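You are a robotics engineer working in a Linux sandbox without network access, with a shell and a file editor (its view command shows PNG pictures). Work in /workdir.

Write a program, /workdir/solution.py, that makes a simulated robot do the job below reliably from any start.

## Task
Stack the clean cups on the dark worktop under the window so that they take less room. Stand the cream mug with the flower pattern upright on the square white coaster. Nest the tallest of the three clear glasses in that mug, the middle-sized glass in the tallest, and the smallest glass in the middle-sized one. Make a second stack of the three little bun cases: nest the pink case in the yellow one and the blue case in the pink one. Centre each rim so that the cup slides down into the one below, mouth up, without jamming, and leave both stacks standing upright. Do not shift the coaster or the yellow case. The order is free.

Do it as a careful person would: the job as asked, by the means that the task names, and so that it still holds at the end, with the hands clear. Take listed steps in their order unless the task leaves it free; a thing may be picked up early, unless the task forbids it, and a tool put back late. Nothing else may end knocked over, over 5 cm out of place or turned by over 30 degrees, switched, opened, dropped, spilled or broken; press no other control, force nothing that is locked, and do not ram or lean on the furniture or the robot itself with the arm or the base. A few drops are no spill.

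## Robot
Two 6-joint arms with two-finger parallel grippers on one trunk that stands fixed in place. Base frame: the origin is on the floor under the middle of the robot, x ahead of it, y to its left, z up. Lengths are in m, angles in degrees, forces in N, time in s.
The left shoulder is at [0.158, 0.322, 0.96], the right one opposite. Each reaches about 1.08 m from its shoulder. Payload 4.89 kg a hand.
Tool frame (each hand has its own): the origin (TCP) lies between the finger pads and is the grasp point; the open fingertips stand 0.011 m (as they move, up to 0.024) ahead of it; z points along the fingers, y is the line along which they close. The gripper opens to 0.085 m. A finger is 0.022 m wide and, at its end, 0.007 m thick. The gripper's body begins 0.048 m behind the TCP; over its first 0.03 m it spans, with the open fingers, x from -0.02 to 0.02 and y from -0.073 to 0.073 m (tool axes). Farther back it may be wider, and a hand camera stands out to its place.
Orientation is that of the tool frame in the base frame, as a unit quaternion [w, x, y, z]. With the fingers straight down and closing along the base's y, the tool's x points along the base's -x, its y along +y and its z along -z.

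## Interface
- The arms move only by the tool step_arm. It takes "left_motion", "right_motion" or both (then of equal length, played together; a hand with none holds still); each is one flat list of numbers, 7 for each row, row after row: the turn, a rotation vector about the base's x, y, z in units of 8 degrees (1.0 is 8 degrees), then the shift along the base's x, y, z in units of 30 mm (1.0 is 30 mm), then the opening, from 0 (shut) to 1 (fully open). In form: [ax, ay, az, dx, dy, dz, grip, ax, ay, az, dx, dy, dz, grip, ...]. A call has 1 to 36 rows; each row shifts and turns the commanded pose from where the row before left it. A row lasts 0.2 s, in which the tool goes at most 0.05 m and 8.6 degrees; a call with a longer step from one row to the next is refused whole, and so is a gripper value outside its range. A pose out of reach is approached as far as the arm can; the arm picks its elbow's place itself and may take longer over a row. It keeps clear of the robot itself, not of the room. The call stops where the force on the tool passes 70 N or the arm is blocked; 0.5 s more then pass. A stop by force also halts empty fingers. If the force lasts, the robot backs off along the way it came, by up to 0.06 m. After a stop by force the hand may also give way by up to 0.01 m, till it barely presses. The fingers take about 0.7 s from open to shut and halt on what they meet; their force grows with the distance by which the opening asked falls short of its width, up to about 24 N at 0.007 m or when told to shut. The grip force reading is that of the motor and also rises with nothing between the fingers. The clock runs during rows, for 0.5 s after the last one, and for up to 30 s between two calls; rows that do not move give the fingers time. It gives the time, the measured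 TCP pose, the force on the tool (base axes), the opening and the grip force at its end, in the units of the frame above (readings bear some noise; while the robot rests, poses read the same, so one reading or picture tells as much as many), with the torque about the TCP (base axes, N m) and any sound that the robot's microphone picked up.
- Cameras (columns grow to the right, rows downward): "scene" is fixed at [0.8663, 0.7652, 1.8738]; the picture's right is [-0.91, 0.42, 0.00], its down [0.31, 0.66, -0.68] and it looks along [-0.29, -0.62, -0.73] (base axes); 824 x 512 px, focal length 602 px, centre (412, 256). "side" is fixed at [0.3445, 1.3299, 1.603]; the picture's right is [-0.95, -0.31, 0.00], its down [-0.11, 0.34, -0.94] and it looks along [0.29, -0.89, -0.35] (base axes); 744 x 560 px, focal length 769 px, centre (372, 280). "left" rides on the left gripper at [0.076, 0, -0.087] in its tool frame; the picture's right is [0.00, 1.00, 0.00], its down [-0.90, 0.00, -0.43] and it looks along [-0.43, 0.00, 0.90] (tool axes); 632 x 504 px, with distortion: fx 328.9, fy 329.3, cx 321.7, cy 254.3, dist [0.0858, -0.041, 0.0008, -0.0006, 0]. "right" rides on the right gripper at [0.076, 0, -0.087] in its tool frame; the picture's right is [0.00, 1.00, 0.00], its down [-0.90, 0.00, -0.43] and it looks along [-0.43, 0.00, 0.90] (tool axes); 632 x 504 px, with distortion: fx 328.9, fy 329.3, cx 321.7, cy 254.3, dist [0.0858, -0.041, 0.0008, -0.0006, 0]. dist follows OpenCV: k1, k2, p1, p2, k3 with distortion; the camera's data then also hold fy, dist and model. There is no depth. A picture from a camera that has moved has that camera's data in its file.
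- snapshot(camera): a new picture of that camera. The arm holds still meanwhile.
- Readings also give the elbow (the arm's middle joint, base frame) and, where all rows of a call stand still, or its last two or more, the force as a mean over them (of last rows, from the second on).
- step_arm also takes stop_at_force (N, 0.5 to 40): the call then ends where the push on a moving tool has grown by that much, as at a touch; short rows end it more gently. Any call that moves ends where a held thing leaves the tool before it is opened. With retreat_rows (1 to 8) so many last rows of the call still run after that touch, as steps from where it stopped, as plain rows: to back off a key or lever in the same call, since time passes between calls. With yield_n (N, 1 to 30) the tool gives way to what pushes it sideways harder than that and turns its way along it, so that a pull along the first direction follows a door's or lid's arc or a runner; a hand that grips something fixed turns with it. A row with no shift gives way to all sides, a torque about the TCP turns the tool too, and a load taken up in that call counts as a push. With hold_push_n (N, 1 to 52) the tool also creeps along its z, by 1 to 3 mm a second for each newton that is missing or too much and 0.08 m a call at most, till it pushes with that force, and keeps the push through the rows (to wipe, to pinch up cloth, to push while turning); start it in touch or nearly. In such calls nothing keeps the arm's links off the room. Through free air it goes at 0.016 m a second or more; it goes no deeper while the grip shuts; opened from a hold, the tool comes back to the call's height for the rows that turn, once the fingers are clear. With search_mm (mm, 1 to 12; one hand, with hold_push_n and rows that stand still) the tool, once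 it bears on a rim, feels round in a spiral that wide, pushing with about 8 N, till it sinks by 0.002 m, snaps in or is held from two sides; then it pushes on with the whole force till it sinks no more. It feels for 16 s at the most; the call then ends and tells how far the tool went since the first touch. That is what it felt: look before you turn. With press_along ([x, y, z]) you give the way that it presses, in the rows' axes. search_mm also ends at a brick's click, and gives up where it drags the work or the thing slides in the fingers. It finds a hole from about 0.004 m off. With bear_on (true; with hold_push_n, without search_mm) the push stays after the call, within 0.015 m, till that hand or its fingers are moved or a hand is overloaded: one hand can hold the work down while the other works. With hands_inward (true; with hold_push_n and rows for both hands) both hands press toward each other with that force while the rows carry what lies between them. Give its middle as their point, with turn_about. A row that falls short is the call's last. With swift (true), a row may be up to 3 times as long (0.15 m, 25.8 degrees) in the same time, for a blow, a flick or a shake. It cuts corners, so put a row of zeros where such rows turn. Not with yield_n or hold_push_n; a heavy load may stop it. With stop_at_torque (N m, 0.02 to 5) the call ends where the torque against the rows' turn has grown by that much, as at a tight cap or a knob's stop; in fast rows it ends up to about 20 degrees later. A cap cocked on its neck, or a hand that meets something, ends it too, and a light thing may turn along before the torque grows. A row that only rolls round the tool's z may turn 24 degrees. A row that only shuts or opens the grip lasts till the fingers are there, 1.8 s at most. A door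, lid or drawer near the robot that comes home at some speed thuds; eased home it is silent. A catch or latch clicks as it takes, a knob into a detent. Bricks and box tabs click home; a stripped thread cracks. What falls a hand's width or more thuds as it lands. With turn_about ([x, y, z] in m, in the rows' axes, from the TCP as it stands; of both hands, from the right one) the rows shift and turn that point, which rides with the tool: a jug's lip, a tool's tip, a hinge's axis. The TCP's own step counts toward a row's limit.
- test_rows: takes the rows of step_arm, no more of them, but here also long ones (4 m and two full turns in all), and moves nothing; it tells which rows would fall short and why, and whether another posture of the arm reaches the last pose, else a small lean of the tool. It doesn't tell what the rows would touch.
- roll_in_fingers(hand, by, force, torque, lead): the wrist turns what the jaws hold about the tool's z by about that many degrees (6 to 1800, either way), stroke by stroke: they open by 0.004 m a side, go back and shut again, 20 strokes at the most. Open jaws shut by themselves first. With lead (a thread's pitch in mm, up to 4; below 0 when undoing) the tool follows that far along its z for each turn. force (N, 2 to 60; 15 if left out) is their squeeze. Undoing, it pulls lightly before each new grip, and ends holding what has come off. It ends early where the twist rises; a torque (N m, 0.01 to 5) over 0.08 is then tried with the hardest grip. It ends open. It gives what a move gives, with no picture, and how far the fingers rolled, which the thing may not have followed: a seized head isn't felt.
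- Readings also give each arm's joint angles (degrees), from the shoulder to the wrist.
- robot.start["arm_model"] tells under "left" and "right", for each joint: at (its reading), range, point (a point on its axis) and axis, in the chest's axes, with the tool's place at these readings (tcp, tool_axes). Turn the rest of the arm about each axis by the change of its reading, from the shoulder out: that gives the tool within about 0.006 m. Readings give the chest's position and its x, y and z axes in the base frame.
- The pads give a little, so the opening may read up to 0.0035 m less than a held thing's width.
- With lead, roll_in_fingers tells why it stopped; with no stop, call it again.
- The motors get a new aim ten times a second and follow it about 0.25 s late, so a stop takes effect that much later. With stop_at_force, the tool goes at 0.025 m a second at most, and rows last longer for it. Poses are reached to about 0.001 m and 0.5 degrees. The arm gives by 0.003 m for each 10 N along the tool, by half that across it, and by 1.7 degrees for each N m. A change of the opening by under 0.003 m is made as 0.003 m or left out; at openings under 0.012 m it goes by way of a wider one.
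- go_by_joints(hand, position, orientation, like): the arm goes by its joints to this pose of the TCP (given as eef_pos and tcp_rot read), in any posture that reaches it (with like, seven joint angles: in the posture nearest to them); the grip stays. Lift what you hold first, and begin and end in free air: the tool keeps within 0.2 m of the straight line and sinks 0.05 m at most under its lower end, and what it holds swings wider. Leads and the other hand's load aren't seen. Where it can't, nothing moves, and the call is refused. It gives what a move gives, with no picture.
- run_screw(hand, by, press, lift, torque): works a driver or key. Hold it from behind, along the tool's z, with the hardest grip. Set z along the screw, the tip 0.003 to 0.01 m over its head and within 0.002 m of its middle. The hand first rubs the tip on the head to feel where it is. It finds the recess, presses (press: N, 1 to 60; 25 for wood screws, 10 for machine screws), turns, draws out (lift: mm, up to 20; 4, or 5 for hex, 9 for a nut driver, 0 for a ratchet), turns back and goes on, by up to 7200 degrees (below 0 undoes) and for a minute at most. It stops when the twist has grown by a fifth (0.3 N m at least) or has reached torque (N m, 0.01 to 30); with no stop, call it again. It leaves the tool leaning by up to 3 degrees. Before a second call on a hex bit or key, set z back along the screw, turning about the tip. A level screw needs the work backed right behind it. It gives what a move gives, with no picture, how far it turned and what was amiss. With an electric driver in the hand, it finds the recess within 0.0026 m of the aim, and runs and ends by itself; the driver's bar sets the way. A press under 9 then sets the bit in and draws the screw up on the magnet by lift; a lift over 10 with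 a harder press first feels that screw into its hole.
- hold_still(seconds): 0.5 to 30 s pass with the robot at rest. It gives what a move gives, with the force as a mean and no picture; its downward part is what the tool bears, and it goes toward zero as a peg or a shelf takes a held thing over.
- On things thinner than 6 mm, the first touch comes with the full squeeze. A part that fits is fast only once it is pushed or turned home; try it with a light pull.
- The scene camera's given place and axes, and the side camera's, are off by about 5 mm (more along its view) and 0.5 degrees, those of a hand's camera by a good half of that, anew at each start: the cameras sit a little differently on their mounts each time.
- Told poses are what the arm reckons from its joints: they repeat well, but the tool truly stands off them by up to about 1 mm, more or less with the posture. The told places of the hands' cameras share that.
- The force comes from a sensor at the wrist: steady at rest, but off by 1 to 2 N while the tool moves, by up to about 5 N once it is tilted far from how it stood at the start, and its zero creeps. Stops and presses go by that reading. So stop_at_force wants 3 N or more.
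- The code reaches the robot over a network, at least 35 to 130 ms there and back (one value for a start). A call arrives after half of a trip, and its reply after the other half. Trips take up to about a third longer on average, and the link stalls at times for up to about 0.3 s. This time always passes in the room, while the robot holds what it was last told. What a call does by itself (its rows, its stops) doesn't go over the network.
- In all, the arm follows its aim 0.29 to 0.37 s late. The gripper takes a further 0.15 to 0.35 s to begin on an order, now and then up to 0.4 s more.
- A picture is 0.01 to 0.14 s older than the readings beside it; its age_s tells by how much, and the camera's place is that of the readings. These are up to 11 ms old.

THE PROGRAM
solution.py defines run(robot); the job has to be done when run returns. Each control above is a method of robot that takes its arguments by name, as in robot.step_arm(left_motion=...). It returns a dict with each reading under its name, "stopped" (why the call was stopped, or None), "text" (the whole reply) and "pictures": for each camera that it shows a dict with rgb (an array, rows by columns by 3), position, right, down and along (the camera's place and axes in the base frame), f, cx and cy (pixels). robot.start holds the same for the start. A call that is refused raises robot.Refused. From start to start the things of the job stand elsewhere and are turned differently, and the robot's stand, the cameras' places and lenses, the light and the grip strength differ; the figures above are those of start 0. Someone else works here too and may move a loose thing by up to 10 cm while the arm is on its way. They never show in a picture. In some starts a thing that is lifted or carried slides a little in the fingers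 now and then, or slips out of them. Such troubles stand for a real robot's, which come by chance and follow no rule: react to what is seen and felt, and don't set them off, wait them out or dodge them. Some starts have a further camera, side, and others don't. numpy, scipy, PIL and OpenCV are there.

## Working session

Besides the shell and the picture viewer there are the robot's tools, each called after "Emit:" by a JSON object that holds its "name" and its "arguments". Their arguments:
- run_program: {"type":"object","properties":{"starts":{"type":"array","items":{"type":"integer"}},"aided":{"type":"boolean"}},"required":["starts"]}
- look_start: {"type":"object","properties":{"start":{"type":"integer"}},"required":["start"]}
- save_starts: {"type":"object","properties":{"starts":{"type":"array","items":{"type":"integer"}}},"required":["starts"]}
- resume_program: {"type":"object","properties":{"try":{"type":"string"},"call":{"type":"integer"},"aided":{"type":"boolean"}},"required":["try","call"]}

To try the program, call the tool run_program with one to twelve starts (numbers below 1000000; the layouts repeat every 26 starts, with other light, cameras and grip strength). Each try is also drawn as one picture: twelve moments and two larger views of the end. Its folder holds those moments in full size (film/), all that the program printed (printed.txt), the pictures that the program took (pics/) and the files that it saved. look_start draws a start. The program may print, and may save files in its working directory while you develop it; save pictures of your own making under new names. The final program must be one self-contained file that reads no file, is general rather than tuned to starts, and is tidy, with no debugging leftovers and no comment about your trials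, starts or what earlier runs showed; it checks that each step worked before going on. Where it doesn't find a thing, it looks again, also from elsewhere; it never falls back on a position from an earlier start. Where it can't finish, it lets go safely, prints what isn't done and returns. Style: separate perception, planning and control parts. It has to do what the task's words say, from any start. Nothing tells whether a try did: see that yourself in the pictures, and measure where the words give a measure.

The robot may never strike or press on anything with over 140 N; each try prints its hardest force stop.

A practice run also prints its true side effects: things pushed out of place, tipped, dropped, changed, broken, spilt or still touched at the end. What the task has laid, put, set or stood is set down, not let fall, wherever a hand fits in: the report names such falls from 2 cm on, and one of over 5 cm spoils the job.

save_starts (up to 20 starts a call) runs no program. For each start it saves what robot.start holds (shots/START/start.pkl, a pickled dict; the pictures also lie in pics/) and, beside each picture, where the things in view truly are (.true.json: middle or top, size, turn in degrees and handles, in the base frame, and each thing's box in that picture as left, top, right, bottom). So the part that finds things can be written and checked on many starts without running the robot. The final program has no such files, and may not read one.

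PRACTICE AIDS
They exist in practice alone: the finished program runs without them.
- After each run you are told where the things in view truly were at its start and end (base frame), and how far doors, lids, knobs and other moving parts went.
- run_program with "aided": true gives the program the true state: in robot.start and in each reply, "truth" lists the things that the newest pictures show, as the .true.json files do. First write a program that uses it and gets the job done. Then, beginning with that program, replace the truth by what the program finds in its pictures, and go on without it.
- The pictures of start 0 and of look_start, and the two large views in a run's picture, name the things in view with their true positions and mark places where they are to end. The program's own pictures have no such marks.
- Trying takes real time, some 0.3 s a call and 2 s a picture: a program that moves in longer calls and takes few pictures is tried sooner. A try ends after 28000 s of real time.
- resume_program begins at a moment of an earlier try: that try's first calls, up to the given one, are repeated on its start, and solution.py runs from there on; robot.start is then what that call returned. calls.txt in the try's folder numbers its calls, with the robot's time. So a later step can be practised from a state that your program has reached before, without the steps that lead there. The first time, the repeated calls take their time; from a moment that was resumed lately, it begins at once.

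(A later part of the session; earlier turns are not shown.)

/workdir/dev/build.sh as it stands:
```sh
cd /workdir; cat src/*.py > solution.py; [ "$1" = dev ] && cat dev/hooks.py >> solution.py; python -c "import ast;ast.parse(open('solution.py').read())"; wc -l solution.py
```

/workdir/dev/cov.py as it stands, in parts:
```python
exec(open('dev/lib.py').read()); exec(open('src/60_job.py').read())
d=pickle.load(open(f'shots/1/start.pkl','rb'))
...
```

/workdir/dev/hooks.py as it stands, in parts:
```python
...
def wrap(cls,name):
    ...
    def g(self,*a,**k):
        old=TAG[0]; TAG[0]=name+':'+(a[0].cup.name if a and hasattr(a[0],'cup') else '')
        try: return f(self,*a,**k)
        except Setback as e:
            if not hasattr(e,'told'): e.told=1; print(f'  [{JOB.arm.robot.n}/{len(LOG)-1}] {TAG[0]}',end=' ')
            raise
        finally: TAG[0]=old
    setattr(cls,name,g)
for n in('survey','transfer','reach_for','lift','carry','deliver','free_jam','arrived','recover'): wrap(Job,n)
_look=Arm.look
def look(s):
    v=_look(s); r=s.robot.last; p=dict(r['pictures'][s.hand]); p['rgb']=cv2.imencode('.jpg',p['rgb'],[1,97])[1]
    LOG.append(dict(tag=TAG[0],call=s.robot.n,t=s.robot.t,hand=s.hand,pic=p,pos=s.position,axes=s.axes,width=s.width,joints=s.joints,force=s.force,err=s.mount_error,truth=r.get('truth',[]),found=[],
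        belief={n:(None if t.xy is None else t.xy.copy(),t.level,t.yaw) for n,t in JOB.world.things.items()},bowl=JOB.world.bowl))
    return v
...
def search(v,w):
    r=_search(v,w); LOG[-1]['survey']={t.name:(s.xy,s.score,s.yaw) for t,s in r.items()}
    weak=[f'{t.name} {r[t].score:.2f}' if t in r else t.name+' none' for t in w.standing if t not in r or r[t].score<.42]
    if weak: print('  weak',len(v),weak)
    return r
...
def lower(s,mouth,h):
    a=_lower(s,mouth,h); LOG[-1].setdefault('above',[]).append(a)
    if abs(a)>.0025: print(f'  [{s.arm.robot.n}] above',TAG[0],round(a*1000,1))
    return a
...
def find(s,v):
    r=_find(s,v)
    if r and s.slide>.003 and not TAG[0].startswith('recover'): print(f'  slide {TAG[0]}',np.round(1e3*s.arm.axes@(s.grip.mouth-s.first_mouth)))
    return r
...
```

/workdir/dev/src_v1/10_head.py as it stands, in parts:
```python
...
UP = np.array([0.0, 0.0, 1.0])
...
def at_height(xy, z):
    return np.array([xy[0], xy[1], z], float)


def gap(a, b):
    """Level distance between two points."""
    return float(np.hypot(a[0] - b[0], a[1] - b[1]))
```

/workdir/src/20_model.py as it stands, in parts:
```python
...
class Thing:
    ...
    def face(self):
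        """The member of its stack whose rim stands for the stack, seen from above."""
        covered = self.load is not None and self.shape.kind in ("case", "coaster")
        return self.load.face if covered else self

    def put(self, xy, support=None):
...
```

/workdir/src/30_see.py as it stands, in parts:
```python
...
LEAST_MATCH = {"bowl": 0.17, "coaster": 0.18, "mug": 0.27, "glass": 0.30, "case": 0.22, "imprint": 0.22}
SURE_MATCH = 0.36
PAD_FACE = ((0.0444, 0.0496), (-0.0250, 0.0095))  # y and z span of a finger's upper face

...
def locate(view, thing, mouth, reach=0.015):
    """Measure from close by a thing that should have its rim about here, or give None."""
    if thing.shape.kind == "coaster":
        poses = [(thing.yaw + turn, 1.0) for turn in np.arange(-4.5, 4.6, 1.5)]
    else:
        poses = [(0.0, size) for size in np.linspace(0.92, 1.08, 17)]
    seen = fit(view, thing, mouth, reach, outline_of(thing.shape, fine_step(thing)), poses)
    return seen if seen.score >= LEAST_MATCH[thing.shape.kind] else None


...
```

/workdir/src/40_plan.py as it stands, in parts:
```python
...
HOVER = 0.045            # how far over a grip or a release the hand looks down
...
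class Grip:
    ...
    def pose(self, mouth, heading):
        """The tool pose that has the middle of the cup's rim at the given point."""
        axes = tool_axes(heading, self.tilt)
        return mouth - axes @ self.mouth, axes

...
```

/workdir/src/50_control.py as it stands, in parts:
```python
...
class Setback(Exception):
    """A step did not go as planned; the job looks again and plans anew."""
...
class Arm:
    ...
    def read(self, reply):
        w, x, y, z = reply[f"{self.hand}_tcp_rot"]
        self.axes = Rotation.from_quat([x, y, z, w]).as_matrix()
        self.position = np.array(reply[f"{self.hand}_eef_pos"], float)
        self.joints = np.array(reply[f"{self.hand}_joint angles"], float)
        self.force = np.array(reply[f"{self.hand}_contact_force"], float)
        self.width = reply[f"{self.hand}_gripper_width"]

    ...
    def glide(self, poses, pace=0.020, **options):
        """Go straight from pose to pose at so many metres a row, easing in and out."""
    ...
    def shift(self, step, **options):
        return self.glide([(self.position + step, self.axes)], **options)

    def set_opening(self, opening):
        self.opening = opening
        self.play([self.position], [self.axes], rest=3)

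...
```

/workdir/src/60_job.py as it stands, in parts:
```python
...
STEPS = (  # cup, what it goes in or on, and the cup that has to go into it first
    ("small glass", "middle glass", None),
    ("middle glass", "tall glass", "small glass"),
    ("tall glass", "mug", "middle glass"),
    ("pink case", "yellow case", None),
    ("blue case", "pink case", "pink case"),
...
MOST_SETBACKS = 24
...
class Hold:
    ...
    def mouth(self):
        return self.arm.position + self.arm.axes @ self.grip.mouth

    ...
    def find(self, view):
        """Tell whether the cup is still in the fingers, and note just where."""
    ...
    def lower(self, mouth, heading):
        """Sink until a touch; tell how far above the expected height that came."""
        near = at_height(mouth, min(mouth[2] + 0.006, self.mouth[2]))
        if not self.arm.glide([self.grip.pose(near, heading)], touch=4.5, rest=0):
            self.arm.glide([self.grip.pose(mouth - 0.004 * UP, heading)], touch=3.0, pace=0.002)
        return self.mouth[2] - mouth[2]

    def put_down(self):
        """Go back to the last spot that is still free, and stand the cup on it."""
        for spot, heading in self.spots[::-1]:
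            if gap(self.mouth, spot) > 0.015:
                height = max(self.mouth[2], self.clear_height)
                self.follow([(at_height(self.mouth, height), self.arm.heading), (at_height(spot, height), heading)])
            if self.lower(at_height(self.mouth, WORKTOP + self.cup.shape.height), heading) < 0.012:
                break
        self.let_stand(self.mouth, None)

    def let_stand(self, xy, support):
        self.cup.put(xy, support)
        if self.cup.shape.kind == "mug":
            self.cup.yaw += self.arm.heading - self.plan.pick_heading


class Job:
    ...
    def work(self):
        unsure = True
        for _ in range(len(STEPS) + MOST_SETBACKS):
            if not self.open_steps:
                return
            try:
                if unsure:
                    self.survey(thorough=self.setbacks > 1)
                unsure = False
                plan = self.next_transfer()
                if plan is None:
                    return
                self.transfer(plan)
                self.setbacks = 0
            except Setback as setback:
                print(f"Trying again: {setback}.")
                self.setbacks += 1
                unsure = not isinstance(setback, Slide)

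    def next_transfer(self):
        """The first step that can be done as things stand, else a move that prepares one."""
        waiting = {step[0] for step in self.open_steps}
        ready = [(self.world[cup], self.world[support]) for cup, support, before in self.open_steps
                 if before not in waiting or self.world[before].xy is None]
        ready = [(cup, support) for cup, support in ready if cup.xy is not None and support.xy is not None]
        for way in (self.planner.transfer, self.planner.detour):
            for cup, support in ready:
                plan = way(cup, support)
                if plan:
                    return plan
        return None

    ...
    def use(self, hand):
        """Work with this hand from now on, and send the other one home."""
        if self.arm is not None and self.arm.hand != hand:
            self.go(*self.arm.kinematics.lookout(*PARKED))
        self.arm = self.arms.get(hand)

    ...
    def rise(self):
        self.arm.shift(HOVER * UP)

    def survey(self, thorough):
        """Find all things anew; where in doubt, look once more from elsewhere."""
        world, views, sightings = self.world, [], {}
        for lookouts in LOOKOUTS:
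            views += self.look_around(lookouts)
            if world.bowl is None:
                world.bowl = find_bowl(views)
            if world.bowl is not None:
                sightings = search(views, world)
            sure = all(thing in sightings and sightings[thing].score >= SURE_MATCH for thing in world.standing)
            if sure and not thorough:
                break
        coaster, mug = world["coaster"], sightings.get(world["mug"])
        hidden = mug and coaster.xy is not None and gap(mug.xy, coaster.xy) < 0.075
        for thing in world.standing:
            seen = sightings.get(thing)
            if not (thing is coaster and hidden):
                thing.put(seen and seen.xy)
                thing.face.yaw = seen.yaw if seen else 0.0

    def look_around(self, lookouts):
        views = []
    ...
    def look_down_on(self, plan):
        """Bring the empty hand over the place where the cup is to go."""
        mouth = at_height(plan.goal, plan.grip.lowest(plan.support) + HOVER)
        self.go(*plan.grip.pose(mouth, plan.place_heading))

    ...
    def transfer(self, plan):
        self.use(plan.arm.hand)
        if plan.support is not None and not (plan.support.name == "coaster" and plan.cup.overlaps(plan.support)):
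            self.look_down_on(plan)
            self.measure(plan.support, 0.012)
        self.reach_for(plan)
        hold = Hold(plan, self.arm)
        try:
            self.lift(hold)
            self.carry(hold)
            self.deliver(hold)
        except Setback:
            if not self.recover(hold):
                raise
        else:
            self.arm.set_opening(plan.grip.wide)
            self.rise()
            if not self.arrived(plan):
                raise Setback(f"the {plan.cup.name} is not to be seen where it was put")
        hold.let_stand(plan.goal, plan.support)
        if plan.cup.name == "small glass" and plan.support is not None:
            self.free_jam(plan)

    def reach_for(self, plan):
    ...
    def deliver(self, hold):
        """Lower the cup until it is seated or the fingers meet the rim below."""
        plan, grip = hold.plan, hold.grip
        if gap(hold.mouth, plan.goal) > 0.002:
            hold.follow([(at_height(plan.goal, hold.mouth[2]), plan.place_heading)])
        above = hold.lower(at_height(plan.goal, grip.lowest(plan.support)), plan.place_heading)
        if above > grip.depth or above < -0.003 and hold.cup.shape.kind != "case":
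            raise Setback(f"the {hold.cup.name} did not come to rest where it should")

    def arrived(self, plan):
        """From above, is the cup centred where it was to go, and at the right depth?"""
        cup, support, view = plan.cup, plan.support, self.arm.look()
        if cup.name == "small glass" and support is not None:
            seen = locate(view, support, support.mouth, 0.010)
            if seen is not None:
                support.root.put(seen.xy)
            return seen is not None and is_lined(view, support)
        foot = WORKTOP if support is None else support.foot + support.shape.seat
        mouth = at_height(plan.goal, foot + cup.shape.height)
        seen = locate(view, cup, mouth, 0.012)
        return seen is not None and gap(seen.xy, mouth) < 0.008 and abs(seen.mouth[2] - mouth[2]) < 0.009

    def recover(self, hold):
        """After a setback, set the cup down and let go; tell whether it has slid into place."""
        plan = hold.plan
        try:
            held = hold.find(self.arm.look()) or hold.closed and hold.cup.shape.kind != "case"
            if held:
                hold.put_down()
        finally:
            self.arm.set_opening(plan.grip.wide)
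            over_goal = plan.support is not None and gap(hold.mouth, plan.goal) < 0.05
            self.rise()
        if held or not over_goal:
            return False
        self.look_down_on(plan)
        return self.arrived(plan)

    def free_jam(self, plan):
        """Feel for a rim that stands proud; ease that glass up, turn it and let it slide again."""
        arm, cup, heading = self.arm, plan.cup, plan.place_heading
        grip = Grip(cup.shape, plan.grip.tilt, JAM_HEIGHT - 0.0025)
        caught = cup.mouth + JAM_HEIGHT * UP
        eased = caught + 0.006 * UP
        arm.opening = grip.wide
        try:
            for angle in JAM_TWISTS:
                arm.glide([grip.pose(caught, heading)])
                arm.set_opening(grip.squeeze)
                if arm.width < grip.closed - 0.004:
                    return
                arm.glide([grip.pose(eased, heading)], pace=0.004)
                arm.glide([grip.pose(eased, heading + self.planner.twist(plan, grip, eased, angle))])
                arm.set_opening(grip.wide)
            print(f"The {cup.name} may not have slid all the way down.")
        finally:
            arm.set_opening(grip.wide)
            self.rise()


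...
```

```bash
cd /workdir && python - <<'E'
p='src/30_see.py'; s=open(p).read()
s=s.replace("""    else:
        poses = [(0.0, size) for size in np.linspace(0.92, 1.08, 17)]
""","""    elif thing.shape.kind == "case":
        poses = [(0.0, size) for size in np.linspace(0.92, 1.08, 17)]
    else:
        poses = [(0.0, size) for size in np.linspace(0.98, 1.03, 6)]
""")
s=s.replace("SURE_MATCH = 0.36\n","SURE_MATCH = 0.36    # in a survey\nCLOSE_MATCH = 0.55   # from straight above\n")
open(p,'w').write(s)

p='src/60_job.py'; s=open(p).read()
def rep(a,b):
    global s
    assert a in s,a
    s=s.replace(a,b)
rep("""        near = at_height(mouth, min(mouth[2] + 0.006, self.mouth[2]))
        if not self.arm.glide([self.grip.pose(near, heading)], touch=4.5, rest=0):
            self.arm.glide([self.grip.pose(mouth - 0.004 * UP, heading)], touch=3.0, pace=0.002)
""","""        near = at_height(mouth, min(mouth[2] + 0.006, self.mouth[2]))
        beyond = mouth - (0.004 if self.cup.shape.kind == "case" else 0.009) * UP
        if not self.arm.glide([self.grip.pose(near, heading)], touch=4.5, rest=0):
            self.arm.glide([self.grip.pose(beyond, heading)], touch=3.0, pace=0.002)
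""")
rep("""        self.let_stand(self.mouth, None)

    def let_stand(self, xy, support):
        self.cup.put(xy, support)
        if self.cup.shape.kind == "mug":
            self.cup.yaw += self.arm.heading - self.plan.pick_heading
""","""        self.cup.put(self.mouth)

    def release(self):
        self.arm.set_opening(self.grip.wide)
        if self.cup.shape.kind == "mug":
            self.cup.yaw += self.arm.heading - self.plan.pick_heading
        self.arm.shift(HOVER * UP)
""")
rep("""        unsure = True
        for _ in range(len(STEPS) + MOST_SETBACKS):
            if not self.open_steps:
                return
            try:
                if unsure:
                    self.survey(thorough=self.setbacks > 1)
                unsure = False
""","""        plan, unsure = None, True
        for _ in range(len(STEPS) + MOST_SETBACKS):
            try:
                if unsure:
                    self.take_stock(plan)
                unsure = False
""")
rep("""    def next_transfer(self):""","""    def take_stock(self, plan):
        \"\"\"Find all things anew; a cup lost on its way may have dropped into its place.\"\"\"
        unsure = self.survey(thorough=self.setbacks > 1)
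        if plan and plan.cup in unsure and plan.support is not None and plan.support.xy is not None:
            self.use(plan.arm.hand)
            self.look_down_on(plan)
            if self.arrived(plan):
                self.settle(plan)

    def next_transfer(self):""")
rep("""        \"\"\"Find all things anew; where in doubt, look once more from elsewhere.\"\"\"
""","""        \"\"\"Search the worktop, in doubt once more from elsewhere; gives the things still in doubt.\"\"\"
""")
rep("""            sure = all(thing in sightings and sightings[thing].score >= SURE_MATCH for thing in world.standing)
            if sure and not thorough:
                break
""","""            unsure = [thing for thing in world.standing
                      if thing not in sightings or sightings[thing].score < SURE_MATCH]
            if not unsure and not thorough:
                break
""")
rep("""                thing.face.yaw = seen.yaw if seen else 0.0
""","""                thing.face.yaw = seen.yaw if seen else 0.0
        return unsure
""")
rep("""        except Setback:
            if not self.recover(hold):
                raise
        else:
            self.arm.set_opening(plan.grip.wide)
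            self.rise()
            if not self.arrived(plan):
                raise Setback(f"the {plan.cup.name} is not to be seen where it was put")
        hold.let_stand(plan.goal, plan.support)
        if plan.cup.name == "small glass" and plan.support is not None:
            self.free_jam(plan)
""","""        except Setback:
            if hold.find(self.arm.look()) or hold.closed and plan.cup.shape.kind != "case":
                hold.put_down()
            raise
        finally:
            hold.release()
        if not self.arrived(plan):
            raise Setback(f"the {plan.cup.name} is not to be seen where it was put")
        self.settle(plan)
""")
rep("""        if above > grip.depth or above < -0.003 and hold.cup.shape.kind != "case":""","""        if not -0.0075 < above < grip.depth:""")
rep("""        seen = locate(view, cup, mouth, 0.012)
        return seen is not None and gap(seen.xy, mouth) < 0.008 and abs(seen.mouth[2] - mouth[2]) < 0.009
""","""        seen = locate(view, cup, mouth, 0.012)
        least = SURE_MATCH if cup.shape.kind == "case" else CLOSE_MATCH
        return (seen is not None and seen.score >= least
                and gap(seen.xy, mouth) < 0.009 and abs(seen.mouth[2] - mouth[2]) < 0.010)

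    def settle(self, plan):
        plan.cup.put(plan.goal, plan.support)
        if plan.cup.name == "small glass" and plan.support is not None:
            self.free_jam(plan)
""")
a=s.index("    def recover(self, hold):"); b=s.index("    def free_jam(self")
s=s[:a]+s[b:]
rep("""                if arm.width < grip.closed - 0.004:
                    return
""","""                if arm.width < grip.closed - 0.004:
                    return
""")
open(p,'w').write(s)

p='dev/hooks.py'; s=open(p).read()
rep(",'arrived','recover'): wrap(Job,n)",",'arrived','take_stock'): wrap(Job,n)")
rep("r[t].score<.42","r[t].score<.36")
rep("if r and s.slide>.003 and not TAG[0].startswith('recover')","if r and s.slide>.003 and not TAG[0].startswith('transfer')")
rep("if abs(a)>.0025:","if abs(a)>.0035:")
rep("hasattr(a[0],'cup') else","a[0] is not None and hasattr(a[0],'cup') else")
open(p,'w').write(s)
E
sed -n '/def work/,/def finish/p' src/60_job.py; sh dev/build.sh dev
```

```text
    def work(self):
        plan, unsure = None, True
        for _ in range(len(STEPS) + MOST_SETBACKS):
            try:
                if unsure:
                    self.take_stock(plan)
                unsure = False
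                plan = self.next_transfer()
                if plan is None:
                    return
                self.transfer(plan)
                self.setbacks = 0
            except Setback as setback:
                print(f"Trying again: {setback}.")
                self.setbacks += 1
                unsure = not isinstance(setback, Slide)

    def take_stock(self, plan):
        """Find all things anew; a cup lost on its way may have dropped into its place."""
        unsure = self.survey(thorough=self.setbacks > 1)
        if plan and plan.cup in unsure and plan.support is not None and plan.support.xy is not None:
            self.use(plan.arm.hand)
            self.look_down_on(plan)
            if self.arrived(plan):
                self.settle(plan)

    def next_transfer(self):
        """The first step that can be done as things stand, else a move that prepares one."""
        waiting = {step[0] for step in self.open_steps}
        ready = [(self.world[cup], self.world[support]) for cup, support, before in self.open_steps
                 if before not in waiting or self.world[before].xy is None]
        ready = [(cup, support) for cup, support in ready if cup.xy is not None and support.xy is not None]
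        for way in (self.planner.transfer, self.planner.detour):
            for cup, support in ready:
                plan = way(cup, support)
                if plan:
                    return plan
        return None

    def finish(self):
1451 solution.py
```

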